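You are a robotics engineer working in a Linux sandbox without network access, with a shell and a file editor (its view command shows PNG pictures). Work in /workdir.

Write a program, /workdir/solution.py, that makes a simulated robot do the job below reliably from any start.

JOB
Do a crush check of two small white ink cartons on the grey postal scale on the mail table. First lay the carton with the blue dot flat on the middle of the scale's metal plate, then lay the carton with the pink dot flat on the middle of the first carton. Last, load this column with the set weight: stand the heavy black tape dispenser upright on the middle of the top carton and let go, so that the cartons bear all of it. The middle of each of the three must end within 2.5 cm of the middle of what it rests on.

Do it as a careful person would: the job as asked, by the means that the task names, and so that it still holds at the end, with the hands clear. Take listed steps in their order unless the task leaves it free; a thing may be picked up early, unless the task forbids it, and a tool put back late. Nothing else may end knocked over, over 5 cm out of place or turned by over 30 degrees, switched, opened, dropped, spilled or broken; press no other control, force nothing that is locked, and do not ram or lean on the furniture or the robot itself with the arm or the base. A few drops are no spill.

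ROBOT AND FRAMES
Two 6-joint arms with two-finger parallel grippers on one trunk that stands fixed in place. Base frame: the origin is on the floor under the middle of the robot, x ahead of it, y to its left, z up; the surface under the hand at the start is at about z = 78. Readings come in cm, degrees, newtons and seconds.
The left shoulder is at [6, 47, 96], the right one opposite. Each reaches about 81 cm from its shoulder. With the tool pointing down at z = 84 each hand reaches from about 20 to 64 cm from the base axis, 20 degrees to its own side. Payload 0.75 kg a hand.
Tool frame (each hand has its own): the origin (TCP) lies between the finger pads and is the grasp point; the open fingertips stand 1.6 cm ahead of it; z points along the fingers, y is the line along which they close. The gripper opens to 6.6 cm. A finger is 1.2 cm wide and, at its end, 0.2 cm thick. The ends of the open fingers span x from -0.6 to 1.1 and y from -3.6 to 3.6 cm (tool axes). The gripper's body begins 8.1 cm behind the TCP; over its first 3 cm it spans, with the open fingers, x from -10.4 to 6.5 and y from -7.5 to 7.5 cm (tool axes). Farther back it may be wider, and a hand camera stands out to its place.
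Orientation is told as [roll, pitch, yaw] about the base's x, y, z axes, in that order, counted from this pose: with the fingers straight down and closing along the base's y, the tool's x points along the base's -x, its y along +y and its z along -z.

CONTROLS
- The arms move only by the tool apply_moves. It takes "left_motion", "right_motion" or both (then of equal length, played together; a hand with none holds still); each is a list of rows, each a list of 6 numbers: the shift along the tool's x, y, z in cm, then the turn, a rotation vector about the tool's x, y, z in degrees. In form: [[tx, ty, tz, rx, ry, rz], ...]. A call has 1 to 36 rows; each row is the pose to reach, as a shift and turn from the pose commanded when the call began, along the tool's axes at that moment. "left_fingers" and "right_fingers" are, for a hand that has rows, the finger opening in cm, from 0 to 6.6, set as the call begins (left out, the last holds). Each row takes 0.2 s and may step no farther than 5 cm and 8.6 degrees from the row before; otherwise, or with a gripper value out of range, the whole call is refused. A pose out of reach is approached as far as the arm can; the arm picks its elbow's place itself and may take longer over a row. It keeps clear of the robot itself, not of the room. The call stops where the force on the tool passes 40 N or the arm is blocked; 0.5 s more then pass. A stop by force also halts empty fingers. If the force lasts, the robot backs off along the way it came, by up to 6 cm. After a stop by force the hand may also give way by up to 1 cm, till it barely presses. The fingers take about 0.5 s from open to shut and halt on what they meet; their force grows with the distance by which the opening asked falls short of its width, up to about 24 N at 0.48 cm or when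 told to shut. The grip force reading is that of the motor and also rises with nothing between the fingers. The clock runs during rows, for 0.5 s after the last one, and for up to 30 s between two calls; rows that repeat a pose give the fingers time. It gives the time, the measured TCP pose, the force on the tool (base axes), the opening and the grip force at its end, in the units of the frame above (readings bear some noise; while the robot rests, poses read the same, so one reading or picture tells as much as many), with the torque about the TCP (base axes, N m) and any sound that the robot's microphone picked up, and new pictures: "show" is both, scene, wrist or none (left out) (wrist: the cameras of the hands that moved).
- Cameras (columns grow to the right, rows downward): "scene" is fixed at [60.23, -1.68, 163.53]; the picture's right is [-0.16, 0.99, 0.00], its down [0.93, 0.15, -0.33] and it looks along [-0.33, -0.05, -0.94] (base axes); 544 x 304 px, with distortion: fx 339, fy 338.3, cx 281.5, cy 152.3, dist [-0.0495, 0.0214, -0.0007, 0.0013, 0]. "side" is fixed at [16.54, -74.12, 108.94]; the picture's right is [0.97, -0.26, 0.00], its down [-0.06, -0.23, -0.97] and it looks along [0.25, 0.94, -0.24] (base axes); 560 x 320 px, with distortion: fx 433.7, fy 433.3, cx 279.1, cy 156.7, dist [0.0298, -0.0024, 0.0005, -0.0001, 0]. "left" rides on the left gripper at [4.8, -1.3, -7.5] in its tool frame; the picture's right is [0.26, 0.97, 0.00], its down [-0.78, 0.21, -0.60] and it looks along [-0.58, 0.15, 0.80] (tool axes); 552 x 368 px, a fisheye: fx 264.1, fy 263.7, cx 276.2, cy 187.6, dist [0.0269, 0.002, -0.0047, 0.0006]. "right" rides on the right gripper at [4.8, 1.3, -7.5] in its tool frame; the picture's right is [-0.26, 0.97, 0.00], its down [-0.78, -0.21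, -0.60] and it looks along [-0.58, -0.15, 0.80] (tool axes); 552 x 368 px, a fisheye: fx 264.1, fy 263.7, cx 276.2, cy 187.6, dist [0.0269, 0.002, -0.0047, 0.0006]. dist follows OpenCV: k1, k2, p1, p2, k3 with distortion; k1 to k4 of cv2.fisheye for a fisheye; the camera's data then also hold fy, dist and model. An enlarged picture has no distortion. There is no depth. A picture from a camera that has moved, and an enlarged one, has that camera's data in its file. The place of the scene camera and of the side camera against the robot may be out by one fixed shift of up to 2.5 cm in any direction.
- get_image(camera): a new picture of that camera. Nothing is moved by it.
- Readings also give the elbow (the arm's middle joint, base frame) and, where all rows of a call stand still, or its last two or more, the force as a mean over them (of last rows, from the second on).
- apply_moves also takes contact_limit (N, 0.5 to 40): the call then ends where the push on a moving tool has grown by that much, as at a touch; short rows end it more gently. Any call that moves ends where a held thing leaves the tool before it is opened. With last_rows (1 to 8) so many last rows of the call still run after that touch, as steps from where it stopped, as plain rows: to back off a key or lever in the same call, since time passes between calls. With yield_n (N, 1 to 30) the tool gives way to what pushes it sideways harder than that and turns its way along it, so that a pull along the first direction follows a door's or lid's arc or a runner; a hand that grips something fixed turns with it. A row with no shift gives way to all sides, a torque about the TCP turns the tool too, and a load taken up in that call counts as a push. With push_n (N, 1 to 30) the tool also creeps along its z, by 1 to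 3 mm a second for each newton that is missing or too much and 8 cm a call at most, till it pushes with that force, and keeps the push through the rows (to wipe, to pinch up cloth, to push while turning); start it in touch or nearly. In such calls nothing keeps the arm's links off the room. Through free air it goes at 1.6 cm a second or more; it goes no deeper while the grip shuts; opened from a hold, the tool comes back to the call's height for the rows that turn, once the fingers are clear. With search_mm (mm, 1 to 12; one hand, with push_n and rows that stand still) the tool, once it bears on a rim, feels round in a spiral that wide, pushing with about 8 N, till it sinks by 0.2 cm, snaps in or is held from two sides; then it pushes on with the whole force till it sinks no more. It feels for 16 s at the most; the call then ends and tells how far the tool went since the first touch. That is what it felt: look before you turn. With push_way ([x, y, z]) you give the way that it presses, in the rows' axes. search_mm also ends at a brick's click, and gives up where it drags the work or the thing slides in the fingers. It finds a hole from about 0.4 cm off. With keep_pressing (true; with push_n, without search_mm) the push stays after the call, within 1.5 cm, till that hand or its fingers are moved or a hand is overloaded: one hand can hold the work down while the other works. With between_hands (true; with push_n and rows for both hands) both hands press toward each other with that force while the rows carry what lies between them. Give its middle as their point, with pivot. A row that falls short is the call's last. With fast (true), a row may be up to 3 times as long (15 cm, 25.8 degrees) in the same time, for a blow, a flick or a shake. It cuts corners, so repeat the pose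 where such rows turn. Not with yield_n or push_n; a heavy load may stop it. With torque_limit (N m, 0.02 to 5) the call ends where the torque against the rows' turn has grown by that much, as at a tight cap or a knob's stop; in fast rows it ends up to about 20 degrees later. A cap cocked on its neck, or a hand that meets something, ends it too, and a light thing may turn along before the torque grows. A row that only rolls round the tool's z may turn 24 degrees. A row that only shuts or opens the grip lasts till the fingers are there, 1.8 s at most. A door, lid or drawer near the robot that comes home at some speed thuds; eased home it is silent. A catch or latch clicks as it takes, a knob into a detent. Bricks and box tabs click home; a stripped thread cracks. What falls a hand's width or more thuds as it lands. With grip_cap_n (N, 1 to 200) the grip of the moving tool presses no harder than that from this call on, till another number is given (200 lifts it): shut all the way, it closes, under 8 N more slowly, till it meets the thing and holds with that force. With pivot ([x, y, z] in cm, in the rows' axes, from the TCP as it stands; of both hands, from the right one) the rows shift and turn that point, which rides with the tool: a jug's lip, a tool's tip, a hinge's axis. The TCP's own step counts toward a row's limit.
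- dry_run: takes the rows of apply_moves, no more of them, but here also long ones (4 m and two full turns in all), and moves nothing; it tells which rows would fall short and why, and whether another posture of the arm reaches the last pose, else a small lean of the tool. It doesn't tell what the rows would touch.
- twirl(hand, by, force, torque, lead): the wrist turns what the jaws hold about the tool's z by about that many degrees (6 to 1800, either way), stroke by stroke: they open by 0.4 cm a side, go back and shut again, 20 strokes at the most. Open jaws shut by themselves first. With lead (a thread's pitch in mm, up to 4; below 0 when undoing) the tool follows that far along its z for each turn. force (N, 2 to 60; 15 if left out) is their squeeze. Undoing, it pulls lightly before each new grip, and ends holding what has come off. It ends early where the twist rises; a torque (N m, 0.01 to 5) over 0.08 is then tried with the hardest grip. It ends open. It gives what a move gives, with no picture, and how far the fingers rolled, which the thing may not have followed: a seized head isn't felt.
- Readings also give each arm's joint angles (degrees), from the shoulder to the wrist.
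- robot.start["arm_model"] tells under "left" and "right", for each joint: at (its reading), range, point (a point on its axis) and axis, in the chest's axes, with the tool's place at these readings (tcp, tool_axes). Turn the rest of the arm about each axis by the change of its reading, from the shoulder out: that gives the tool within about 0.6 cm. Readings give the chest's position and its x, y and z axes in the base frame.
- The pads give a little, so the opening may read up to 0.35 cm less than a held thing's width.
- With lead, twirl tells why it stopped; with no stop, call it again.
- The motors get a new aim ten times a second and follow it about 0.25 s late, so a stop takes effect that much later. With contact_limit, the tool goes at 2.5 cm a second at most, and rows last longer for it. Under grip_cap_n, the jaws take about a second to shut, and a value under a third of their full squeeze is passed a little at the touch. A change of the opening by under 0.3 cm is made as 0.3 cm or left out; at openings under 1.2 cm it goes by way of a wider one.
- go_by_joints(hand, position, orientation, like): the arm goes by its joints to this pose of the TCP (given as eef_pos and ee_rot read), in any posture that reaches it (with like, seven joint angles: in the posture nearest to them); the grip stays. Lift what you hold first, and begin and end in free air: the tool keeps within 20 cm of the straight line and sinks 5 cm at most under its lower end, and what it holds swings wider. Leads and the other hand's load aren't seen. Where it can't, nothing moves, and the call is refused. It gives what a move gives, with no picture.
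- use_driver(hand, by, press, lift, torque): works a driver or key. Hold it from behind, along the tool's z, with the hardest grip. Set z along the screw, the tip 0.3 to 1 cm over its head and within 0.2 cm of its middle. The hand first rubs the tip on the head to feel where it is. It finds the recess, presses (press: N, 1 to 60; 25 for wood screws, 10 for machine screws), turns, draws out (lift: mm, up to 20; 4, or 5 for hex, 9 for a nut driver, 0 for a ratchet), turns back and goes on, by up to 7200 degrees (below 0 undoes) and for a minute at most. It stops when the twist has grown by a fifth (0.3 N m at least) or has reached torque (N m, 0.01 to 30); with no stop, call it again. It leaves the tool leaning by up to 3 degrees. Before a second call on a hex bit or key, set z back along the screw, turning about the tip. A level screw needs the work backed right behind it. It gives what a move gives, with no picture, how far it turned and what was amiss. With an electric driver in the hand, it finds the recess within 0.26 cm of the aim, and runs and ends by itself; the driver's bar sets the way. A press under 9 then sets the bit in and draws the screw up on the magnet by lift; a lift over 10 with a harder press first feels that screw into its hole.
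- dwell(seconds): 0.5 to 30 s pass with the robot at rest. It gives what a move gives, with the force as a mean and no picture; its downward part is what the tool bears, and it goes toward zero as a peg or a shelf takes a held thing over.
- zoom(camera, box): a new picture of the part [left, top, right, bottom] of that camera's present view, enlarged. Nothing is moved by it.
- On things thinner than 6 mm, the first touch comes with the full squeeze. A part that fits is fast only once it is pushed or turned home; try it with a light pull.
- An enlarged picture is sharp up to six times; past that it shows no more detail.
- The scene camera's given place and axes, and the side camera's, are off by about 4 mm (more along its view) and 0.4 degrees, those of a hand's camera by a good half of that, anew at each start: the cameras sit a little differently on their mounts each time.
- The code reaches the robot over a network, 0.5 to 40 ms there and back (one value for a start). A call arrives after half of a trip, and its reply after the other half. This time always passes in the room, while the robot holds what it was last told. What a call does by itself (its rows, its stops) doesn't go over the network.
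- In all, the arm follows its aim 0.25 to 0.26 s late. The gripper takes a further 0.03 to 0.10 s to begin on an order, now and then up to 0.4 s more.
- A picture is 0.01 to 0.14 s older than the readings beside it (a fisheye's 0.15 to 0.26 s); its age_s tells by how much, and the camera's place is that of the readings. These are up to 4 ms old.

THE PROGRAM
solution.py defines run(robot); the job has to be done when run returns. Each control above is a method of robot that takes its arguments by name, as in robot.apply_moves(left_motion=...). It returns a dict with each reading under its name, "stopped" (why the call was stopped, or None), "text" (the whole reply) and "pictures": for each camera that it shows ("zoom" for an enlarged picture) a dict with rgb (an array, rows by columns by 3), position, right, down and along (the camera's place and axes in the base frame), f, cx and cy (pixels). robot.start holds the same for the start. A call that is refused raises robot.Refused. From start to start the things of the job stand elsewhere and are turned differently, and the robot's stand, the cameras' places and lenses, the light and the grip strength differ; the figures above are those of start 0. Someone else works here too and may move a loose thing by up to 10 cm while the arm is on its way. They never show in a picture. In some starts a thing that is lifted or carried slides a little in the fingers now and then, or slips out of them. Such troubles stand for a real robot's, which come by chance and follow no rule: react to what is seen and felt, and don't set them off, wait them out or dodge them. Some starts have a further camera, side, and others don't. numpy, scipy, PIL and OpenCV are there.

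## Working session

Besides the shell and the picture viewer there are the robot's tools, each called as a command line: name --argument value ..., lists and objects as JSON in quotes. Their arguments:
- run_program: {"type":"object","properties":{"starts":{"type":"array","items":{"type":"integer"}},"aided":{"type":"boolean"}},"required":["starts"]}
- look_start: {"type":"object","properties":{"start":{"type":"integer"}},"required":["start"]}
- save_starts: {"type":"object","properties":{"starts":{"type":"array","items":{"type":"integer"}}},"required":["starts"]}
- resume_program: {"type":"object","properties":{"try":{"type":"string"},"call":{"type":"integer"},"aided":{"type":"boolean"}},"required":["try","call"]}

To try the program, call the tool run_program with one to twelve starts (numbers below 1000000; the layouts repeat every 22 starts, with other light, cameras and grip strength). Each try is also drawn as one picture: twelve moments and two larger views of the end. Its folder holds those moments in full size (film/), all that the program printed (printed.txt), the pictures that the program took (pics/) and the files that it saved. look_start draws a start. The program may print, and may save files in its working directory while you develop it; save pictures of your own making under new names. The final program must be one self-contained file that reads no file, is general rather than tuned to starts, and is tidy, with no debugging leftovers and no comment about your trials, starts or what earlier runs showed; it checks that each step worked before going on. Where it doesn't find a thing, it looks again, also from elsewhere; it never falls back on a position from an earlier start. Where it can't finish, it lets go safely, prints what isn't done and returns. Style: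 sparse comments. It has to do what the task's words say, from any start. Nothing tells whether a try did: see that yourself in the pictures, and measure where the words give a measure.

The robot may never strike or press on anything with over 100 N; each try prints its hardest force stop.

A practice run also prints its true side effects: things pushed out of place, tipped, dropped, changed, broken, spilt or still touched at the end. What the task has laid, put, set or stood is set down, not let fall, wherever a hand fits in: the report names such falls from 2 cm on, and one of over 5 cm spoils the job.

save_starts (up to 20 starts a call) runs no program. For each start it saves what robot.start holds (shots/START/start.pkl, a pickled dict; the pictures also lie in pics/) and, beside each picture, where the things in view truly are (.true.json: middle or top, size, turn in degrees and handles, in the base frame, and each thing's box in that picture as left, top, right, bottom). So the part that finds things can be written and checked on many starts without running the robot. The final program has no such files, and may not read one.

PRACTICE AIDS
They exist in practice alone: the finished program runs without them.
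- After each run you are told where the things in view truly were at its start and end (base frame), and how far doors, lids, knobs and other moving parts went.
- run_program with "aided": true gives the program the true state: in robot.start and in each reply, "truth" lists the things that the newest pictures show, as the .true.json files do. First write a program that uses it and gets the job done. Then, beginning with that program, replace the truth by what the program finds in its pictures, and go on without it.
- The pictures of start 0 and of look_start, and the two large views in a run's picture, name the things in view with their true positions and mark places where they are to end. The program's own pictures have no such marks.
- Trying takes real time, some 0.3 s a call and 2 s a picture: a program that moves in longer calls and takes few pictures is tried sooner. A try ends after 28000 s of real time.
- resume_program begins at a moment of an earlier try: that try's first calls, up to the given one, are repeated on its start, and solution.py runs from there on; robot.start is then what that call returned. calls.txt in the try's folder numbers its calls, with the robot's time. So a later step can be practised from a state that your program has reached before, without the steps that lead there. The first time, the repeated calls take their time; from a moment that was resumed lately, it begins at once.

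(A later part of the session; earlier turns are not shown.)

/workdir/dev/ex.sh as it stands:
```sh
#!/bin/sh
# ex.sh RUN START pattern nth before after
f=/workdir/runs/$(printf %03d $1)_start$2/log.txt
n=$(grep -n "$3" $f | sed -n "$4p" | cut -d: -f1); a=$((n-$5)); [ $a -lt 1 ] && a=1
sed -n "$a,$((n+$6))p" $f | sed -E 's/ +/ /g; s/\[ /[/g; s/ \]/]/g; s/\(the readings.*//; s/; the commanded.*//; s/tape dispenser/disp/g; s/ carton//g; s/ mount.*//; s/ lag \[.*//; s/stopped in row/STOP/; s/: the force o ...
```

```bash
cd /workdir/dev; ./ex.sh 25 13 "was stopped" 1 42 14 | grep -v "fit scale"; grep -n "STOP\|stopped in" ../runs/025_start13/log.txt | head -2 | cut -c1-600
```

```text
 #36 62.6s l 15r [25.28 45.01 105.] F[11.1 -2.5 4.3] o6.59 d35 
 #37 67.7s r 23r [36.26 -7.42 91.55] F[0.8 1.9 7.1] o6.59 d45 
 #38 get_image 'right'}
 search disp z78.0: (46.3,-6.2,77.6 y3 t0.9) m0.76 r0.93 s0.97 TRUE(46.5,-6.7,78.0 y0 t0)@38
 search disp z80.6: None TRUE(46.5,-6.7,78.0 y0 t0)@38
 search disp z82.2: None TRUE(46.5,-6.7,78.0 y0 t0)@38
 search disp z84.7: None TRUE(46.5,-6.7,78.0 y0 t0)@38
 error right [-0.89 0.08 -1.7] -> (46.3,-6.8,77.5 y1 t0.0)
 fit pink: (56.8,6.2,78.2 y0 t0.0) m0.00 r0.00 s0.00 TRUE(56.5,6.0,78.0 y0 t0)@38
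plan relay disp right x0.4 z0.7 p35 h0 c7.6 from (46.3,-6.8,77.5 y1 t0.0) to (33.5,2.6,78.0 y0 t0.0)
PRINT relay: disp, right hand
TAKE
LINE_UP
 #39 75.4s r 18r [46.17 -6.82 86.74] F[2. 2.7 5.7] o6.59 d49 
 #40 zoom 'right'
 best disp: (46.2,-6.9,77.9 y1 t2.2) m1.00 r0.88 t1.0 s0.88 TRUE(46.5,-6.7,78.0 y0 t0)@40
 error right [1.11 -0.72 -1.42] -> (46.3,-6.6,77.9 y1 t0.0)
 #41 77.6s r 8r [46.07 -6.68 84.3] F[-10.9 -16.3 2.5] o6.59 d50 
 #42 78.7s r 3r [46.18 -6.42 84.69] F[3.5 4. -1.2] o6.59 d50 
 #43 79.8s r 3r [45.98 -6.47 84.32] F[7.9 12.5 -1.] o6.59 d50 
 #44 81.3s r 5r [46.06 -6.69 82.6] F[-3.6 -7. 3.6] o6.59 d50 
 #45 82.6s r 4r [46.04 -6.66 81.31] F[-4.7 -5.3 6.] o6.59 d50 
 #46 84.1s r 5r [46.06 -6.67 79.96] F[-5.9 -6.4 4.8] o6.59 d50 
 fingers 0
 #47 85.8s r 5r [46.06 -6.64 79.96] F[-2.9 -4.5 5.6] o5.80 d50 
LIFT
 #48 87.1s r 4r [45.47 -7.21 79.95] F[14.1 16.9 -7.6] o5.80 d49 
 #49 88.6s r 5r [45.32 -7.27 80.83] F[1.7 1.6 -18.4] o5.80 d49 
 #50 90.0s r 4r [45.42 -7.25 81.88] F[13.4 19.6 -14.6] o5.80 d49 
 #51 get_image 'right'}
 best disp: (45.6,-7.1,80.0 y2 t0.1) m1.00 r0.99 t1.0 s0.60 TRUE(45.9,-7.3,79.9 y-0 t1)@51
 load True moved [-0.06 0. -0.17] [0. -0.05 0.]
SET_DOWN
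 #52 92.9s r 12r [33.74 2.41 82.43] F[-5.8 -23.6 0.7] o5.83 d52 
 #53 get_image 'right'}
 best disp: (34.5,2.4,78.0 y-3 t0.4) m0.97 r1.00 t1.0 s0.68 TRUE(34.8,2.2,78.0 y-4 t0)@53
 load True moved [1.06 -0. 2.45] [0. 0.75 0.]
 #54 94.9s r 6r [32.32 2.61 82.6] F[7.2 19. -19.4] o5.83 d52 
 #55 96.2s r 4r [32.47 2.4 82.43] F[-1.5 -9.7 -1.] o5.83 d52 STOP 4 (right hand) F
PRINT the right arm was stopped
RECOVER
 #56 97.6s r 5r [32.26 2.41 82.44] F[-1. -8.3 -1.9] o5.83 d52 STOP 5 (right hand) F
PRINT the right arm was stopped
RECOVER
 #57 99.0s r 5r [32.13 2.36 82.4] F[-2.2 -10.2 -1.7] o5.83 d52 STOP 5 (right hand) F
PRINT the right arm was stopped
RECOVER
 #58 100.3s r 5r [31.89 2.46 82.43] F[-1. -3.3 -2.] o5.83 d52 STOP 5 (right hand) F
PRINT the right arm was stopped
RECOVER
 #59 101.8s r 5r [31.54 2.52 82.43] F[-3. -10.9 -1.3] o5.83 d52 STOP 5 (right hand) F
PRINT the right arm was stopped
RECOVER
 #60 103.2s r 5r [31.3 2.45 82.46] F[-1.3 -1.9 -1.8] o5.83 d52 STOP 5 (right hand) F
129:  #55 96.2s r 4r [32.47  2.4  82.43] F[-1.5 -9.7 -1. ] o5.83 d52 stopped in row 4 (right hand): the force on the tool passed its limit at 40 N (the readings are from after the stop); the commanded pose is now the measured one
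132:  #56 97.6s r 5r [32.26  2.41 82.44] F[-1.  -8.3 -1.9] o5.83 d52 stopped in row 5 (right hand): the force on the tool passed its limit at 40 N (the readings are from after the stop); the commanded pose is now the measured one
```

```bash
cd /workdir; wc -l src/*.py; cat src/g_job.py
```

```text
  138 src/a_geom.py
   96 src/b_view.py
  273 src/c_things.py
  147 src/d_find.py
  308 src/e_arm.py
  241 src/f_plan.py
  453 src/g_job.py
 1656 total
# ---------------------------------------------------------------- the job

WORK_AREA = (24, 70, -48, 38)
FROM_SCENE = (5, 5, 0.7, 0.7, 0.7, 20)
FROM_HAND = (5, 5, 1.5, 3, 3, 20)


def turned_like(thing, T, like):
    """A carton looks the same from both ends."""
    return T @ flat(0, 0, 0, 180) if isinstance(thing, Carton) and T[:3, 0] @ like[:3, 0] < 0 else T


class Job:
    def __init__(self, robot):
        self.link, self.room = Link(robot), Room()
        self.arms = [Arm(self.link, side) for side in ("left", "right")]
        self.scene, self.scene_shift = View(robot.start["pictures"]["scene"]), np.eye(4)
        self.stacker, self.plate, self.move, self.failed = None, None, None, []

    # -- getting about

    def drawn_in(self, arm, T, points):
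        """The pose, moved as far as needed into reach and off the machines."""
        T = pose((min(0, self.room.back - 1.5 - apply(T, points)[:, 0].max()), 0, 0)) @ T
        for _ in range(3):
            stretch = arm.stretch(T)
            T = pose(unit(stretch * (1, 1, 0)) * min(0, REACH - np.linalg.norm(stretch))) @ T
        return T

    def crossing(self, arm, target):
        """Both ends of the lowest clear level way from above the tool to above the target."""
        points, droop = arm.open_hand, 0
        if arm.load:
            points, droop = np.vstack([points, apply(arm.held, arm.load.hull(2))]), 1.0 * arm.load.heavy
        for level in np.arange(max(arm.tool[2, 3], target[2, 3]), 115, 0.5):
            start, end = (self.drawn_in(arm, raised(T, level - T[2, 3]), points) for T in (arm.upright, target))
            swept = np.vstack([apply(T, points) for T in between(start, end, np.linspace(0, 1, 3 + int(apart(start, end) / 2)))])
            if swept[:, 2].min() > TABLE + 1.4 and self.room.distance(swept - UP * droop, arm.load).min() > 2.2:
                return [start, end]
        raise Setback(f"no clear way for the {arm.side} hand")

    def travel(self, arm, target):
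        way = self.crossing(arm, target)
        if arm.load is None:
            arm.move(way + [self.drawn_in(arm, target, arm.open_hand)], 3.5)
            return
        if way[0][2, 3] > arm.tool[2, 3] + 0.5 and not arm.rise(way[0]):
            raise Setback(f"the {arm.side} arm does not get the {arm.load.name} up")
        arm.check_grip()
        arm.move(way[1:], 2.0)
        arm.check_grip()

    def hover(self, arm, hold, thing):
        """Go above and behind a hold, where the hand's camera has the whole thing in view."""
        height = thing.look_height + 5
        back = unit(hold[:3, 0] * (1, 1, 0)) * (1.5 + height * np.hypot(*hold[:2, 2]) / abs(hold[2, 2]))
        T = pose(back + UP * height) @ hold
        while self.room.distance(apply(T, arm.open_hand)).min() < 2:
            T = raised(T, 1)
        self.work_with(arm)
        self.travel(arm, T)

    def park(self, arms):
        for arm in arms:
            rest = fingers_at(25, 45 * np.sign(arm.shoulder[1]), 103, 0, 0)
            if apart(arm.tool, rest) > 5:
                arm.anchor()
                high = self.drawn_in(arm, raised(arm.tool, max(0, 101 - arm.tool[2, 3])), arm.open_hand)
                arm.move([high, rest], 4)

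    def work_with(self, arm):
        self.park([other for other in self.arms if other is not arm])
        arm.anchor()

    # -- looking

    def spot(self, view, thing, area):
        """A sure sighting of the thing within the area, on the table or on another thing; or None."""
        places = [(area, TABLE)]
        if thing is not self.room.scale:
            places += [(round_about(other.pose, other.size[0] / 2 + 3), other.top()[2, 3]) for other in self.room.bearers(thing)]
        best = None
        for place, z in sorted(places, key=lambda place: 0 if thing.pose is None else abs(place[1] - thing.pose[2, 3])):
            seen = search(view, thing, place, z, FROM_HAND if view.near else FROM_SCENE)
            if seen and seen.quality > (best.quality if best else thing.sure):
                best = seen
                if best.quality > thing.sure + 0.15:
                    break
        return best

    def scene_view(self, points):
        """The scene camera's view, enlarged round the points."""
        view = View(self.link.picture("scene", self.scene.box_round(apply(inv(self.scene_shift), points), 0)))
        view.move(self.scene_shift)
        return view

    def overviews(self):
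        """Sets of views of the table: first from the scene camera, then from the hands."""
        x0, x1, y0, y1 = WORK_AREA
        self.park(self.arms)
        views = [self.scene_view(box_points((x0, y, TABLE), (x1, y + 42, TABLE + 6), 99)) for y in np.linspace(y0, y1 - 42, 3)]
        yield views
        left, right = self.arms
        for arm, x, y, heading in ((left, 32, 0, -10), (left, 40, 16, -20), (right, 32, -20, 0), (right, 42, -8, 20),
                                   (right, 44, -28, 10), (right, 22, -16, 20), (left, 22, 6, -25), (left, 28, 24, -10)):
            self.work_with(arm)
            self.travel(arm, fingers_at(x, y, 99, heading, 0))
            yield [arm.look()]

    def resting(self, view, thing, T):
        """Where a thing seen from afar must be on its line of sight to rest on something."""
        if thing is self.room.scale:
            return levelled(T, TABLE)
        sight = T[:3, 3] - view.position
        for z in sorted([TABLE] + [other.top()[2, 3] for other in self.room.bearers(thing)], reverse=True):
            point = view.position + sight * (z - view.position[2]) / sight[2]
            if abs(self.room.floor(thing, point) - z) < 0.5:
                return flat(*point, yaw_of(T))
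        return levelled(T, TABLE)

    def survey(self, needed):
        """Look for all lost things till the needed ones are found."""
        for views in self.overviews():
            for thing in self.room.things:
                sightings = [(seen, view) for view in views if thing.lost and (seen := self.spot(view, thing, WORK_AREA))]
                if sightings:
                    seen, view = max(sightings, key=lambda pair: pair[0].quality * pair[0].shown)
                    self.room.found(thing, self.resting(view, thing, seen.pose))
            if not any(thing.lost for thing in needed):
                return
        raise Setback("not found: " + ", ".join(thing.name for thing in needed if thing.lost))

    def find_plate(self):
        """Measure the scale from close by, which also tells the scene camera's true place."""
        room, scale = self.room, self.room.scale
        arm = min(self.arms, key=lambda arm: np.linalg.norm(arm.shoulder - scale.pose[:3, 3]))
        room.bound()
        self.work_with(arm)
        for x, z in ((-13, 17), (-15, 21), (-10, 20)):
            self.travel(arm, scale.pose @ fingers_at(x, 0, z, 0, 0))
            view = arm.look()
            seen = self.spot(view, scale, scale.surroundings(12))
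            if seen and apart(seen.pose, scale.pose) < 7:
                break
        else:
            scale.lost = True
            raise Setback("the scale is not where it seemed to be")
        measured = levelled(arm.straighten(view, seen.pose, yaw_of(scale.pose)))
        shift = level_shift(measured, scale.pose)
        self.scene_shift = shift @ self.scene_shift
        for thing in room.others(scale):
            thing.pose = shift @ thing.pose
        scale.pose, self.plate, self.stacker = measured, measured, arm
        room.bound()

    @staticmethod
    def measured(arm, view, thing, seen):
        """The pose of a thing seen from close by. It corrects the hand's error at the same time."""
        T = turned_like(thing, seen.pose, thing.pose)
        unmoved = apart(T, thing.pose) < 2.5 and abs(wrapped(yaw_of(T) - yaw_of(thing.pose))) < 9
        T = arm.straighten(view, T, yaw_of(thing.pose) if unmoved else None)
        return T if tilt_of(T) > 7 else levelled(T)

    def inspect(self, arm, thing):
        """Find the thing from the hand above it, and its neighbours in the same picture."""
        room, view = self.room, arm.look()
        seen = self.spot(view, thing, thing.surroundings(14))
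        if seen is None:
            thing.lost = True
            raise Setback(f"the {thing.name} is not where it was")
        thing.pose, thing.fell = self.measured(arm, view, thing, seen), False
        scale = room.scale
        bare = view.without(apply(other.pose, other.hull()) for other in room.others(scale))
        plate = max((fit(bare, scale, guess, guess, (1, 1, 0.3, 0.7, 0.7, 2)) for guess in near(scale.pose)[:3]),
                    key=lambda plate: round(plate.rim, 1))
        over = thing in room.above(scale)
        if plate.shown > (0.15 if over else 0.3) and plate.rim > 0.75 and apart(plate.pose, scale.pose) < 2.5:
            room.correct(scale, levelled(plate.pose), but=thing)
        elif over and plate.shown > 0.15 and plate.rim < 0.5:
            scale.lost = thing.lost = True
        for other in room.loose():
            if other is not thing and not other.lost and apart(other.pose, thing.pose) < 22 and not room.above(other):
                self.refresh(view, other)

    @staticmethod
    def refresh(view, thing):
        seen = fit(view, thing, thing.pose, thing.pose, (1, 1, 0.3, 0.7, 0.7, 2))
        if seen.shown > 0.6 and seen.quality < thing.sure:
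            seen = search(view, thing, thing.surroundings(12), thing.pose[2, 3], (5, 5, 0.5, 1, 1, 20))
        if seen and seen.shown > 0.3 and seen.quality > thing.sure + 0.1:
            thing.pose = levelled(turned_like(thing, seen.pose, thing.pose))

    @staticmethod
    def measure_load(arm, view):
        """Find where the held thing now sits in the fingers. False if the picture doesn't tell."""
        thing = arm.load
        for turns, least in (((0,), 0.5), ((12, -12, 25, -25), 0.75)):
            guesses = [raised(arm.tool @ pose(turn=(0, turn, 0)) @ arm.held, -slid)
                       for turn in turns for slid in np.arange(0, thing.lip - 0.5, 0.7)]
            seen = best_fit(view, thing, guesses, (1, 1, 1, 3, 3, 2))
            if seen and seen.quality > least:
                arm.held = pinched(inv(arm.tool) @ seen.pose)
                return True
        return False

    def check_support(self, support):
        """See from the scene camera whether what is to bear the held thing has been moved."""
        x0, x1, y0, y1 = area = support.surroundings(14)
        z = support.pose[2, 3]
        view = self.scene_view(np.vstack([box_points((x0, y0, z), (x1, y1, z + 3), 99), apply(support.pose, 1.6 * support.hull())]))
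        seen = search(view, support, area, z, FROM_SCENE)
        if seen and seen.quality > support.sure and apart(self.resting(view, support, seen.pose), support.pose) > 1.8:
            support.lost = self.room.scale.lost = True
            raise Setback(f"the {support.name} has been moved")

    # -- handling

    def planner(self, arms):
        return Planner(self.room, arms, self.stacker, self.failed)

    def plan(self, arm=None):
        """The next move, by the arm that is already there unless the other does it much better."""
        move = self.planner(self.arms).next_move()
        if move is None:
            for thing in self.room.loose():
                thing.lost = not self.room.above(thing)
            raise Setback(f"no way to take the {self.room.loose()[0].name}")
        if arm not in (None, move.arm):
            own = self.planner([arm]).next_move()
            if own and own.cost < move.cost + 2.5:
                return own
        return move

    def approach(self):
        """Bring a hand over the next thing, and settle the move by what is seen from there."""
        move = self.plan()
        for _ in range(4):
            arm, thing = move.arm, move.thing
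            hold = thing.pose @ move.grip
            self.hover(arm, hold, thing)
            self.inspect(arm, thing)
            if not self.room.loose():
                return None
            move = self.plan(arm)
            if move.arm is arm and move.thing is thing and apart(thing.pose @ move.grip, hold) < 5:
                return move
        raise Setback(f"no steady view of the {thing.name}")

    def line_up(self, move):
        """Measure the thing from just above the hold. Gives the tool's pose at the hold."""
        arm, thing = move.arm, move.thing
        above = raised(thing.pose @ move.grip, thing.look_height)
        arm.move(self.crossing(arm, raised(above, 2)) + [above], 1.5)
        arm.settle(above, (0.5, 0.3, 0.5))
        view = arm.look(apply(thing.pose, thing.hull()))
        seen = best_fit(view, thing, near(thing.pose), (2, 2, 1, 2, 2, 4))
        if seen is None or seen.quality < thing.sure or apart(seen.pose, thing.pose) > 1.2:
            self.failed.append(thing.pose @ move.grip)
            raise Setback(f"the {thing.name} has shifted")
        thing.pose = self.measured(arm, view, thing, seen)
        return thing.pose @ move.grip

    def take(self, move):
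        arm, thing, target = move.arm, move.thing, self.line_up(move)
        lip = thing.lip - apply(move.grip, TIP)[2]
        arm.settle(raised(target, lip + 0.8), (0.4, 0.12, 0.4))
        for height in np.arange(lip - 0.9, -1, -1.4).clip(0):
            arm.move([raised(target, height)], 0.6, learn=height > 0)
            if arm.tool[2, 3] - target[2, 3] - height > 0.65:
                self.failed.append(target)
                raise Setback(f"the fingers are held up at the {thing.name}")
        arm.settle(target, (0.4, 0.25, 0.25), 2)
        held = pinched(inv(arm.tool) @ thing.pose)
        arm.fingers(0)
        if not arm.grips():
            self.failed.append(target)
            raise Setback(f"the fingers missed the {thing.name}")
        arm.load, arm.held, arm.unloaded_lag, self.move = thing, held, arm.lag.copy(), move
        if not self.lift(arm):
            self.lower_and_let_go(arm)
            self.failed.append(target)
            raise Setback(f"the {thing.name} is too heavy for the {arm.side} arm there")
        arm.check_grip()
        self.measure_load(arm, arm.look())
        if apply(inv(arm.held), TIP)[2] > thing.lip - (2.1 if thing.heavy else 0.9) or tilt_of(arm.tool @ arm.held) > 10:
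            self.lower_and_let_go(arm)
            raise Setback(f"the {thing.name} has slid in the fingers")

    def lift(self, arm):
        """Raise the load a little. A heavy one is first slid as near to the shoulder as it has to be."""
        thing, hold = arm.load, arm.tool
        outward = flat(0, 0, 0, arm.bearing(hold[:3, 3]))[:3, 0]
        for _ in range(3):
            if thing.heavy and arm.lever(hold) > arm.strength:
                slides = list(self.planner([arm]).slides(arm, thing, hold @ arm.held, inv(arm.held)))
                if slides:
                    hold, arm.lag = max(slides, key=lambda slide: slide[0])[1] @ hold, arm.unloaded_lag.copy()
                    arm.move([raised(hold, 0.3)], 0.7, learn=False)
            arm.lag = arm.unloaded_lag + thing.heavy * arm.heavy_lag
            # Going a little outward keeps the frictions of shoulder and elbow from adding up in the force reading.
            if arm.rise(pose(1.8 * UP + 0.3 * outward) @ hold):
                return True
            arm.strength = min(arm.strength, arm.lever(hold)) - 2
        return False

    def set_down(self, move):
        arm, thing, room = move.arm, move.thing, self.room
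        support = room.support(thing) if move.kind == "stack" else None
        goal = move.goal
        if support:
            room.correct(room.scale, self.plate, but=thing)
            goal = flat(*support.top()[:3, 3], yaw_of(goal))
            self.travel(arm, pose((-11, -11 * np.sign(arm.shoulder[1]), 1.8)) @ arm.holding(goal))
            self.check_support(support)
        self.travel(arm, raised(arm.holding(goal), 1.8))
        clear = 1.2 if self.measure_load(arm, arm.look()) else thing.lip - 0.6
        down = arm.holding(goal)
        clear += goal[2, 3] - apply(down @ arm.held, thing.hull())[:, 2].min()
        arm.move([raised(down, max(clear, arm.tool[2, 3] - down[2, 3])), raised(down, clear)], 0.7)
        arm.settle(raised(down, clear), (0.3, 0.3, 9), 3)
        if not arm.touch_down(down, 2.0):
            move.tries += 2
            if support:
                support.lost = True
            raise Setback(f"nothing bears the {thing.name}")
        self.let_go(arm)
        if support:
            self.hover(arm, down, thing)
            self.inspect(arm, thing)
            self.scene_shift = level_shift(room.scale.pose, self.plate) @ self.scene_shift
            self.plate = room.scale.pose

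    def let_go(self, arm):
        thing, rests = arm.load, levelled(arm.tool @ arm.held)
        arm.lag = arm.unloaded_lag
        arm.ease()
        arm.fingers(FULL_OPEN)
        thing.pose, thing.fell, arm.load = levelled(rests, self.room.floor(thing, rests[:3, 3])), False, None
        arm.move([raised(arm.tool, thing.look_height)], 0.7)

    def pull(self, move):
        arm, thing, target = move.arm, move.thing, self.line_up(move)
        self.failed.append(target)
        arm.fingers(0)
        arm.move([raised(target, 1.2)], 0.7)
        arm.settle(raised(target, 1.2), (0.2, 0.2, 0.3), 3)
        touches = arm.touch_down(target, 0.6)
        pressing = raised(target, arm.tool[2, 3] - target[2, 3] - (0.7 if touches else 0.2))
        shift = level_shift(move.goal, thing.pose)
        arm.move([shift @ pressing], 0.6, learn=False)
        thing.pose = shift @ thing.pose
        arm.move([raised(arm.tool, 4)], 1)
        arm.fingers(FULL_OPEN)

    def put_aside(self, arm):
        thing = arm.load
        thing.pose = levelled(arm.tool @ arm.held)
        self.move = self.planner([arm]).relay(thing, self.room.support(thing), {arm: [(inv(arm.held), 0)]})
        if self.move is None:
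            self.lower_and_let_go(arm)
        else:
            self.set_down(self.move)

    def lower_and_let_go(self, arm):
        thing, down = arm.load, arm.holding(levelled(arm.tool @ arm.held, TABLE))
        for _ in range(8):
            with suppress(Setback):
                arm.touch_down(down, 2.5)
                break
        self.let_go(arm)
        thing.fell = True

    # -- the whole

    def advance(self):
        """Do one step. True when the column stands."""
        room, move = self.room, self.move
        if move and move.arm.load:
            move.tries += 1
            if move.tries < 3 and (move.kind != "stack" or room.seated(room.support(move.thing))):
                self.set_down(move)
            else:
                self.put_aside(move.arm)
        if room.scale.lost or self.plate is None:
            self.plate = None
            self.survey([room.scale])
            self.find_plate()
        if any(thing.lost for thing in room.layers):
            self.survey(room.layers)
        move = self.approach() if room.loose() else None
        if move is None:
            return True
        print(f"{move.kind}: {move.thing.name}, {move.arm.side} hand")
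        if move.kind == "pull":
            self.pull(move)
        else:
            self.take(move)
            self.set_down(move)
        return False

    def recover(self):
        """Get the hands into free air, knowing what they hold."""
        for arm in self.arms:
            thing = arm.load
            if thing and not arm.grips():
                if arm.pinches():
                    self.lower_and_let_go(arm)
                thing.pose, thing.lost, thing.fell = levelled(arm.tool @ arm.held, TABLE), True, True
                arm.load, arm.lag = None, arm.unloaded_lag
            if arm.load is None and arm.pinches():
                arm.fingers(FULL_OPEN)
            if arm.tool[2, 3] < 99:
                arm.move([self.drawn_in(arm, raised(arm.upright, 2 if arm.load else 6), arm.open_hand)], 1.0)
                arm.anchor()
            if arm.load is None and arm.read("opening") < FULL_OPEN - 0.1:
                arm.fingers(FULL_OPEN)

    def work(self):
        trouble, setbacks = False, 0
        for _ in range(40):
            try:
                if trouble:
                    self.recover()
                trouble = False
                if self.advance():
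                    return
            except Setback as setback:
                print(setback)
                trouble, setbacks = True, setbacks + 1
                if setbacks > 14:
                    return

    def finish(self):
        """Empty the hands, take them clear and tell how far the job got."""
        steps = [self.recover] if self.room.loose() else []
        for arm in self.arms:
            steps += [lambda arm=arm: arm.load and self.put_aside(arm), lambda arm=arm: arm.load and self.lower_and_let_go(arm),
                      lambda arm=arm: arm.load or self.park([arm])]
        for step in steps:
            try:
                step()
            except Setback as setback:
                print(setback)
        loose = self.room.loose()
        print("not done: " + ", ".join(f"the {thing.name} is not in place" for thing in loose) if loose else "done")


def run(robot):
    job = Job(robot)
    try:
        job.work()
    finally:
        job.finish()
```

```bash
cd /workdir; cat src/e_arm.py src/f_plan.py
```

```text
# ---------------------------------------------------------------- arms

FULL_OPEN = 6.6
WRIST = 20.0
REACH = 58.5
MOST_LAG = 4.8


class Setback(Exception):
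    """A step did not work out. The job goes on from what is seen next."""


def tool_pose(position, orientation):
    return pose(position, Rotation.from_euler("xyz", orientation, degrees=True).as_rotvec(degrees=True)) @ TOOL_DOWN


def pinched(T):
    """A thing's pose in the tool's frame, made square and central between the shut fingers."""
    x, y = unit(T[:3, 0] * (1, 0, 1)), unit(T[:3, 1] * (0, 1, 0))
    return np.vstack([np.c_[x, y, np.cross(x, y), T[:3, 3] * (1, 0, 1)], (0, 0, 0, 1)])


def finger_points(side, opening, levels, across=2):
    """Points round one finger, at levels measured up from its tip."""
    return [(x, side * (opening / 2 + y), TIP[2] - u) for u in levels
            for x in np.linspace(-0.15 - 0.33 * u, 0.85 + 0.33 * u, across)
            for y in (0.085 * u, min(0.22 + 0.43 * u, 2.7))]


class Fingertips(Thing):
    """The outline of the open fingertips in the hand's own camera."""
    reaches = (0.5, 0.4, 0.3, 0.2, 0.1, 0.05)

    def edges(self, eye):
        lines = [("rim", (-1.12, 3.555, -1.445), (-0.13, 3.3, 1.555), (-1, -1, 0), 0.2),
                 ("mark", (-0.13, 3.3, 1.555), (0.82, 3.3, 1.555), (0, 0, 1), 0.12),
                 ("rim", (0.85, 3.5, 1.555), (1.45, 4.79, -1.445), (1, 1, 0), 0.2)]
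        edges = []
        for mirror in np.array([(1, 1, 1), (1, -1, 1)], float):
            for name, a, b, outward, spacing in lines:
                points, tangents = along([a * mirror, b * mirror], spacing)
                edges.append(Edges(name, points, tangents, np.tile(outward * mirror, (len(points), 1)), DARKER))
        return edges


class Link:
    """The robot, with its newest readings."""

    def __init__(self, robot):
        self.robot, self.now = robot, dict(robot.start)

    def call(self, name, **arguments):
        try:
            reply = getattr(self.robot, name)(**arguments)
        except self.robot.Refused as refusal:
            raise Setback(f"{name} was refused: {refusal}") from None
        self.now.update(reply)
        return reply

    def picture(self, camera, box=None):
        if box:
            return self.call("zoom", camera=camera, box=box)["pictures"]["zoom"]
        return self.call("get_image", camera=camera)["pictures"][camera]


class Arm:
    """One arm.

    Its joints stick, so every command leads each joint by the lag last seen on it.
    The hand is turned from its reading by `error`, which the pictures tell.
    The shoulder can raise a heavy load up to a lever of `strength`, and lower it from farther out.
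    """
    joints = [0, 1, 3, 4, 5, 6]
    heavy_lag = np.array([[0, -1.4, -0.5, 0, -0.1, 0], [0, -0.5, -0.1, 0, 0, 0]])

    def __init__(self, link, side):
        self.link, self.side = link, side
        model = link.now["arm_model"][side]
        chest = np.array(link.now["chest position"])
        self.zero = np.array(model["at"])[self.joints]
        self.pivots = np.array(model["point"])[self.joints] + chest
        self.axes = unit(np.array(model["axis"])[self.joints])
        self.tcp = np.array(model["tcp"]) + chest
        self.shoulder = self.pivots[1]
        self.error, self.strength = np.zeros(6), 53.0
        self.aim, self.aim_known = self.reading, False
        self.lag = np.array([[-0.2, -1.6, -0.5, -0.2, -0.4, -0.3], [0.2, 0.6, 0.6, 0.2, 0.3, 0.2]])
        self.mount, self.mount_quality = np.eye(4), 0.0
        self.lens = View(link.now["pictures"][side])
        self.lens.move(inv(self.reading))
        self.white = self.lens.white
        lens_y = self.lens.position[1]
        self.body = np.vstack([box_points((-2, -7.5, -10), (2, 7.5, -7.1)),
                               box_points((3.9, lens_y - 1.4, -9.6), (6.5, lens_y + 1.4, -7.3)),
                               box_points((-11.3, -2.5, -13.4), (-4, 2.5, -9.2), 2),
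                               box_points((-3.5, -3.5, -22), (3.5, 3.5, -10), 4)])
        self.open_hand, self.shut_hand = (
            np.vstack([self.body] + [finger_points(s, opening, np.arange(0, 7.1, 0.5), 4) for s in (-1, 1)])
            for opening in (FULL_OPEN, 0))
        self.load, self.held, self.unloaded_lag = None, None, self.lag

    def read(self, name):
        return self.link.now[f"{self.side}_{name}"]

    @property
    def reading(self):
        return tool_pose(self.read("eef_pos"), self.read("ee_rot"))

    @property
    def tool(self):
        return nudged(self.reading, self.error)

    @property
    def angles(self):
        return np.array(self.read("joint angles"))[self.joints]

    def bearing(self, point):
        return np.degrees(np.arctan2(point[1] - self.shoulder[1], point[0] - self.shoulder[0]))

    def stretch(self, T):
        """From the shoulder to the wrist, with the tool at T."""
        return T[..., :3, 3] - WRIST * T[..., :3, 2] @ pose(turn=self.error[3:])[:3, :3] - self.shoulder

    def lever(self, T):
        """How far out from the shoulder the weight of hand and load acts, with the tool at T."""
        return sum(np.linalg.norm(way[..., :2], axis=-1) for way in (self.stretch(T), T[..., :3, 3] - self.shoulder)) / 2

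    def spare(self, T):
        """Reach left over with the tool at T; negative also where the wrist would be wound too far."""
        stretch = self.stretch(T)
        wound = (unit(stretch[..., :2]) * unit(-T[..., :2, 0])).sum(-1) < -0.15
        return np.where(wound, -99, REACH - np.linalg.norm(stretch, axis=-1))

    def holding(self, T):
        """The tool's pose that has the load at T, as nearly as the hand may lean."""
        tool = T @ inv(self.held)
        return leaning(tool, np.clip(pitch_of(tool), 0, 40))

    @property
    def upright(self):
        """The tool's pose here, with any load level."""
        return self.holding(levelled(self.tool @ self.held)) if self.load else self.tool

    def jacobian(self, angles):
        T, pivots, axes = np.eye(4), [], []
        for pivot, axis, angle in zip(self.pivots, self.axes, angles - self.zero):
            pivots.append(apply(T, pivot))
            axes.append(T[:3, :3] @ axis)
            T = T @ pose(pivot, axis * angle) @ pose(-pivot)
        return np.vstack([np.radians(np.cross(axes, apply(T, self.tcp) - pivots)).T, np.transpose(axes)])

    @staticmethod
    def in_joints(J, step):
        return np.linalg.solve(J.T @ J + 1e-5 * np.eye(6), J.T @ step)

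    def anchor(self):
        """Make the commanded pose known exactly. Only in free air."""
        if self.aim_known:
            return
        position = np.add(self.read("eef_pos"), UP).round(2).tolist()
        orientation = list(self.read("ee_rot"))
        try:
            reply = self.link.call("go_by_joints", hand=self.side, position=position, orientation=orientation,
                                   like=list(self.read("joint angles")))
        except Setback:
            return
        self.aim, self.aim_known = tool_pose(position, orientation), not reply["stopped"]

    def slack(self):
        return self.in_joints(self.jacobian(self.angles), difference(self.aim, self.reading))

    def send(self, poses, **options):
        for k in range(0, len(poses), 36):
            part = poses[k:k + 36]
            rows = [np.r_[D[:3, 3], turn_of(D)].tolist() for D in inv(self.aim) @ np.array(part)]
            reply = self.link.call("apply_moves", **{f"{self.side}_motion": rows}, **options)
            self.aim = part[-1]
            if reply["stopped"] or "as far as the arm can" in reply["text"]:
                self.aim, self.aim_known = self.reading, False
                raise Setback(f"the {self.side} arm " + ("was stopped" if reply["stopped"] else "fell short"))

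    def follow(self, path, learn=True):
        """Take the tool through the path's poses, one a row."""
        angles, here, slack = self.angles, self.reading, self.slack().clip(-MOST_LAG, MOST_LAG)
        J, poses, run = self.jacobian(angles), [], np.zeros(6)
        for T in (nudged(T, -self.error) for T in path):
            step = self.in_joints(J, difference(T, here))
            rising, moving = step > 0, abs(step) > 0.04
            lead = np.where(rising, np.maximum(self.lag[1], slack), np.minimum(self.lag[0], slack))
            slack = np.where(moving, lead, slack)
            if not poses:
                poses.append(nudged(here, J @ slack))
            run = np.where(moving, np.where(run * step > 0, run, 0) + step, run)
            angles, here = angles + step, T
            J = self.jacobian(angles)
            poses.append(nudged(T, J @ slack))
        before = self.angles
        self.send(self.in_short_rows(poses + poses[-1:]))
        if learn:
            if self.tool[2, 3] > path[-1][2, 3] + 0.9 and self.read("ft_force")[2] > 10:
                raise Setback(f"the {self.side} hand has met something")
            slack = self.slack()
            for j in np.flatnonzero((abs(run) > 0.15) & (abs(self.angles - before) > 0.15)):
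                way = int(run[j] > 0)
                change = 0.7 * (slack[j] - self.lag[way, j])
                self.lag[way, j] += change
                self.lag[1 - way, j] += 0.4 * change
            self.lag = np.sort(self.lag.clip(-MOST_LAG, MOST_LAG), 0)

    def in_short_rows(self, poses):
        rows, last = [], self.aim
        for T in poses:
            step = difference(T, last)
            n = int(max(np.linalg.norm(step[:3]) / 4.5, np.linalg.norm(step[3:]) / 8)) + 1
            rows += between(last, T, np.arange(1, n + 1) / n)
            last = T
        return rows

    def move(self, targets, pace, learn=True):
        """Straight moves at about `pace` cm a row, each eased at both ends."""
        path = [self.tool]
        for target in targets:
            step = difference(target, path[-1])
            n = int(max(np.linalg.norm(step[:3]) / pace, np.linalg.norm(step[3:]) / (2 * pace))) + 1
            t = np.arange(1, n + 1) / n
            if n > 3:
                t = np.arange(1, n + 3) / (n + 2)
                t = 0.5 * t + 0.25 * (1 - np.cos(np.pi * t))
            path += between(path[-1], target, t)
        self.follow(path[1:], learn)

    def miss(self, target):
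        """How far the fingertips are from where the target has them, in the target's axes."""
        return apply(inv(target) @ self.tool, TIP) - TIP

    def settle(self, target, within, tries=4):
        for _ in range(tries):
            if (abs(self.miss(target)) < within).all() and np.linalg.norm(difference(target, self.tool)[3:]) < 1.5:
                return
            self.move([target], 0.7)

    def rise(self, target):
        """Go up to a pose. False if the arm stays well below it."""
        for _ in range(2):
            self.move([target], 0.7 if target[2, 3] < self.tool[2, 3] + 3 else 1.5)
            if self.tool[2, 3] > target[2, 3] - 0.6:
                return True
        return self.tool[2, 3] > target[2, 3] - 1.0

    def touch_down(self, target, deepest):
        """Lower the tool in small steps to the target and beyond, till it is held up. False if it never is."""
        height, free = self.tool[2, 3] - target[2, 3], []
        while height > -deepest:
            height -= 0.4
            self.follow([raised(target, height)], learn=False)
            behind, force = self.tool[2, 3] - target[2, 3] - height, self.read("ft_force")[2]
            if behind > 0.75 or (behind > 0.3 and free and force > max(free) + 2.5):
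                return True
            if behind < 0.2:
                free.append(force)
        return False

    def ease(self):
        """Take the strain off the joints where they stand."""
        self.send(self.in_short_rows([nudged(self.reading, self.jacobian(self.angles) @ self.lag.mean(0))]))

    def fingers(self, opening):
        self.send([self.aim] * 5, **{f"{self.side}_fingers": opening})

    def grips(self):
        return 5.2 < self.read("opening") < 6.3 and self.read("grip_force") > 8

    def check_grip(self):
        if not self.grips():
            raise Setback(f"the {self.load.name} has slipped")

    def pinches(self):
        return self.read("opening") > 0.8 and self.read("grip_force") > 8

    def look(self, points=None):
        """A view from the hand, enlarged round the points if any are given."""
        box = None
        if points is not None:
            tips = [(0, -4.5, 0), (0, 4.5, 0), (-1, 0, 0)]
            box = self.lens.box_round(np.vstack([apply(inv(self.tool), points), tips]))
        view = View(self.link.picture(self.side, box), True, self.white if box or self.load else None)
        self.white = view.white
        reading, opening = self.reading, self.read("opening")
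        if opening > FULL_OPEN - 0.1 and self.mount_quality < 0.95:
            tips = fit(view, Fingertips("fingertips"), reading @ self.mount, reading, (0.3, 0.3, 0.3, 0.02, 0.02, 0.02))
            if tips.quality > max(0.7, self.mount_quality):
                self.mount, self.mount_quality = inv(reading) @ tips.pose, tips.quality
        view.move(self.tool @ inv(reading @ self.mount))
        view.hide_fingers(self.tool, opening)
        return view

    def straighten(self, view, seen, yaw=None):
        """Learn the hand's error from a thing seen that stands level, at a known yaw if one is given."""
        level = flat(*seen[:3, 3], yaw_of(seen) if yaw is None else yaw)
        before = self.tool
        error = np.r_[0, 0, 0, turn_of(level @ inv(seen) @ pose(turn=self.error[3:]))]
        if np.linalg.norm(error[3:5]) < 11:
            self.error = np.r_[error[:5], error[5].clip(-8, 8)]
        change = self.tool @ inv(before)
        view.move(change)
        return change @ seen


# ---------------------------------------------------------------- planning

class Room:
    """What is known of the table. The machines behind the scale count as one wall."""

    def __init__(self):
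        self.scale = Scale("scale")
        self.layers = [Carton("blue carton", (-1.0, 0.0, 1.0)), Carton("pink carton", (1.0, -1.0, 0.0)),
                       Dispenser("tape dispenser")]
        self.things = [self.scale] + self.layers
        self.front, self.back = 29.0, 62.0

    def bound(self):
        x = self.scale.pose[0, 3]
        self.front, self.back = x - 22, x + 12

    def others(self, thing=None):
        return [other for other in self.things if other is not thing and other.pose is not None]

    def distance(self, points, skip=None):
        """From each point to the nearest thing, or to the robot's own platform."""
        platform = box_distance(points, (-50, -70, 0), (18, 70, 84))
        return np.min([platform] + [other.distance(apply(inv(other.pose), points)) for other in self.others(skip)], 0)

    def clearance(self, points, skip=None):
        return min(self.distance(points, skip).min(), self.back - points[:, 0].max())

    def margin(self, points):
        """How far the points stay within the free strip of table beside the scale."""
        return np.minimum(self.back - points[..., 0], points[..., 1] - self.scale.pose[1, 3] + 38).min(-1)

    def support(self, thing):
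        return self.things[self.things.index(thing) - 1]

    def bearers(self, thing):
        """The things on which this one may have come to rest."""
        return [other for other in self.others(thing) if not (other.lost or isinstance(other, Dispenser))]

    def floor(self, thing, point):
        return max([TABLE] + [other.top()[2, 3] for other in self.bearers(thing) if other.under(point)])

    def above(self, thing):
        """What lies on a thing, topmost first."""
        def covers(other):
            points = apply(inv(thing.pose) @ other.pose, other.hull(1.5))
            return points[:, 2].mean() > thing.size[2] and (abs(points[:, :2]) < np.divide(thing.size[:2], 2)).all(1).any()

        return sorted(filter(covers, self.others(thing)), key=lambda other: -other.pose[2, 3])

    def correct(self, thing, T, but=None):
        """Give a thing a better pose; what lies on it goes along."""
        for other in self.above(thing):
            if other is not but:
                other.pose = T @ inv(thing.pose) @ other.pose
        thing.pose = T

    def found(self, thing, T):
        if thing is self.scale and thing.pose is not None:
            self.correct(thing, T)
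        thing.pose, thing.lost = T, False

    def seated(self, thing):
        """Whether a thing stands as it should, and all under it too."""
        if thing is self.scale:
            return not thing.lost
        support = self.support(thing)
        return (not (thing.lost or thing.fell) and self.seated(support) and tilt_of(thing.pose) < 7
                and apart(thing.pose, support.pose) < (2.3 if thing.heavy or self.above(thing) else 1.7)
                and abs(thing.pose[2, 3] - support.top()[2, 3]) < 1.2)

    def loose(self):
        return [thing for thing in self.layers if not self.seated(thing)]


class Move:
    """A thing taken with `grip`, the tool's pose on it, and carried or pulled to `goal`."""

    def __init__(self, kind, arm, thing, grip, goal, cost):
        self.kind, self.arm, self.thing, self.grip, self.goal, self.cost = kind, arm, thing, grip, goal, cost
        self.tries = 0


def cheapest(moves):
    return min((move for move in moves if move and move.cost < np.inf), key=lambda move: move.cost, default=None)


def one_per_lean(holds):
    """The cheapest hold for each direction of the tool, cheapest first."""
    best = {}
    for grip, cost in sorted(holds, key=lambda hold: hold[1]):
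        best.setdefault(tuple(grip[:3, 2].round(2)), (grip, cost))
    return list(best.values())


class Planner:
    """Chooses the next move: onto the column, or first to a place from which that can be done."""

    def __init__(self, room, arms, stacker, failed):
        self.room, self.arms, self.stacker, self.failed = room, arms, stacker, failed

    def next_move(self):
        room = self.room
        thing, *rest = room.loose()
        middle = room.support(thing).top()[:3, 3]
        for other in sorted(rest, key=lambda other: -other.pose[2, 3]):
            if other in room.above(thing) or other.distance(apply(inv(other.pose), [middle]))[0] < thing.size[0] / 2 + 3:
                return self.relay(other, away_from=thing)
        move = self.stack(thing, thing.pose) if self.stacker in self.arms else None
        if move is None or move.cost > 2.5:
            move = cheapest([move, self.relay(thing)])
        if move is None or move.cost > 4:
            move = cheapest([move, self.pull(thing)])
        for other in sorted(rest, key=lambda other: apart(other.pose, thing.pose)):
            if move is None and apart(other.pose, thing.pose) < 20:
                move = self.relay(other, away_from=thing)
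        return move

    def cost(self, arm, thing, T, hand, margin=0.6):
        gap = self.room.clearance(apply(T, hand), thing) - margin if arm.spare(T) > 0 else 0
        if gap <= 0:
            return np.inf
        failures = sum(apart(T, F) < 1 and np.linalg.norm(difference(T, F)[3:]) < 6 for F in self.failed)
        return self.strain(arm, thing, T) + 1.5 * max(0, 0.8 - gap) + failures

    @staticmethod
    def strain(arm, thing, T):
        short = np.maximum(0, thing.spare - arm.spare(T))
        return 0.3 * short + 2.5 * np.maximum(0, short - 0.55 * thing.spare) + 0.3 * Planner.overload(arm, thing, T)

    @staticmethod
    def overload(arm, thing, T):
        return 0.3 * thing.heavy * np.maximum(0, arm.lever(T) - arm.strength + 2.5)

    def slides(self, arm, thing, at, grip):
        """Shifts along the table that bring a heavy thing to where the arm can lift it, each with its clearance."""
        room, T = self.room, at @ grip
        hull = apply(at, thing.hull(2.5))
        least = min(1.5, room.distance(hull, thing).min() - 0.1)
        for turn in (0, -15, 15, -30, 30, -45, 45) if at[2, 3] < TABLE + 1.5 else ():
            length = (arm.lever(T) - arm.strength + 1) / np.cos(np.radians(turn))
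            way = flat(0, 0, 0, arm.bearing(T[:3, 3]) + turn)[:3, 0]
            shifts = [pose(-s * way) for s in np.linspace(0, length, 5)[1:]]
            end = apply(shifts[-1], hull)
            if end[:, 0].mean() < room.front + 3 or room.margin(end) < min(1.5, room.margin(hull)):
                continue
            gap = min(room.distance(apply(shift, hull), thing).min() for shift in shifts)
            if gap > least and all(self.cost(arm, thing, shift @ T, arm.open_hand, 0.3) < np.inf for shift in shifts):
                yield min(gap, 3.5), shifts[-1]

    def grips(self, arm, thing, at):
        """The ways in which an arm can take the thing at a pose, with their costs."""
        for grip, cost in thing.holds:
            if arm.spare(at @ grip) > 0 and thing.distance(apply(grip, arm.body)).min() > 0.6:
                total = cost + self.cost(arm, thing, at @ grip, arm.open_hand) + self.overload(arm, thing, at @ grip)
                excess = thing.heavy * (arm.lever(at @ grip) - arm.strength)
                if total < np.inf and excess > 0 and not any(self.slides(arm, thing, at, grip)):
                    total += 1 + excess if excess < 3 else np.inf
                if total < np.inf:
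                    yield grip, total

    def stack(self, thing, at):
        arm, support = self.stacker, self.room.support(thing)
        top = support.top()[:3, 3]
        yaw = arm.bearing(top) if support is self.room.scale else yaw_of(support.pose)
        return cheapest(Move("stack", arm, thing, grip, goal, cost + self.cost(arm, thing, goal @ grip, arm.body))
                        for grip, cost in self.grips(arm, thing, at) for goal in (flat(*top, yaw), flat(*top, yaw + 180)))

    def spots(self, thing, away_from):
        """Free places on the table beside the scale, with a cost for crowding."""
        room, middle = self.room, self.room.scale.pose[1, 3]
        spots = np.array([flat(x, y, TABLE, yaw) for x in np.arange(room.front + 4.5, room.back - 6, 2)
                          for y in np.arange(middle - 33, middle - 11, 1.5) for yaw in range(-180, 180, 15)])
        points = np.einsum("sij,pj->spi", spots[:, :3, :3], thing.hull(2.5)) + spots[:, None, :3, 3]
        gap = np.minimum(room.distance(points, thing).min(1), room.margin(points))
        if away_from:
            gap = np.minimum(gap, away_from.distance(apply(inv(away_from.pose), points)).min(1) - 5)
        free = gap > 2.2
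        overhang = room.front - points[free, :, 0].min(1)
        return spots[free], 0.5 * np.maximum(0, 4 - gap[free]) + 0.1 * np.maximum(0, overhang + 1)

    def relay(self, thing, away_from=None, takes=None):
        """Put a thing on a free place: one from which it can be stacked, or at need any away from another thing."""
        takes = takes or {arm: list(self.grips(arm, thing, thing.pose)) for arm in self.arms}
        if not any(takes.values()):
            return None
        spots, crowding = self.spots(thing, away_from)
        later = np.min([cost + self.strain(self.stacker, thing, spots @ grip) + self.overload(self.stacker, thing, spots @ grip)
                        for grip, cost in one_per_lean(thing.holds)], 0)
        turn = abs(wrapped(np.degrees(np.arctan2(spots[:, 1, 0], spots[:, 0, 0])) - yaw_of(thing.pose)))
        way = np.linalg.norm(spots[:, :2, 3] - thing.pose[:2, 3], axis=1)
        effort = 1.2 + crowding + 0.005 * turn + 0.02 * way
        moves = []
        for arm, holds in takes.items():
            for grip, cost in one_per_lean(holds)[:4]:
                for k in np.argsort(effort + later + self.strain(arm, thing, spots @ grip))[:4]:
                    then = self.stack(thing, spots[k])
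                    total = cost + effort[k] + self.cost(arm, thing, spots[k] @ grip, arm.open_hand)
                    total += then.cost if then else 5 if away_from else np.inf
                    moves.append(Move("relay", arm, thing, grip, spots[k], total))
        return cheapest(moves)

    def hooks(self, thing, side):
        """Ways to set the shut fingertips just over the top edge on one side of a carton, cheapest first."""
        at = levelled(thing.pose) @ flat(0, 0, thing.size[2], side)
        depth, width = thing.size[:2] if side % 180 == 0 else thing.size[1::-1]
        hooks = []
        for arm, share, turn, pitch in product(self.arms, (0, -0.3, 0.3), (0, -22, 22, -42, 42), (20, 33, 45)):
            T = at @ fingers_at(depth / 2 + 1, share * width, 0, turn, pitch)
            cost = self.cost(arm, thing, raised(T, -0.4), arm.shut_hand, 0.1) + 0.012 * (pitch + abs(turn)) + abs(share)
            if cost < np.inf and self.cost(arm, thing, raised(T, thing.look_height), arm.open_hand, 0.1) < np.inf:
                hooks.append((cost, T, arm))
        return sorted(hooks, key=lambda hook: hook[0])

    def pull(self, thing):
        """Draw a carton by its top edge to where it can be taken, or toward the open table."""
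        if not isinstance(thing, Carton):
            return None
        room, start = self.room, thing.pose
        hull = apply(start, thing.hull(1.5))
        least = min(2.5, room.distance(hull, thing).min() - 0.1)
        open_table = flat(room.front + 9, room.scale.pose[1, 3] - 22, TABLE, 0)
        moves = []
        for side, longest in ((0, 6.5), (90, 4), (180, 6.5), (270, 4)):
            hooks = self.hooks(thing, side)[:4]
            for turn, length in product((0, -30, 30), (longest / 2, longest)) if hooks else ():
                way = flat(0, 0, 0, yaw_of(start) + side + turn)[:3, 0]
                shifts = [pose(-s * way) for s in np.linspace(0, length, 5)[1:]]
                if apply(shifts[-1], hull)[:, 0].min() < room.front or any(
                        room.distance(apply(shift, hull), thing).min() < least for shift in shifts):
                    continue
                goal = shifts[-1] @ start
                then = self.stack(thing, goal)
                later = min([6 + 0.2 * apart(goal, open_table), then.cost if then else np.inf]
                            + [3 + cost for arm in self.arms for _, cost in self.grips(arm, thing, goal)])
                for cost, T, arm in hooks:
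                    if all(self.cost(arm, thing, shift @ T, arm.shut_hand, 0.1) < np.inf for shift in shifts):
                        moves.append(Move("pull", arm, thing, inv(start) @ T, goal, 1.2 + cost + later + 0.01 * abs(turn)))
                        break
        return cheapest(moves)
```

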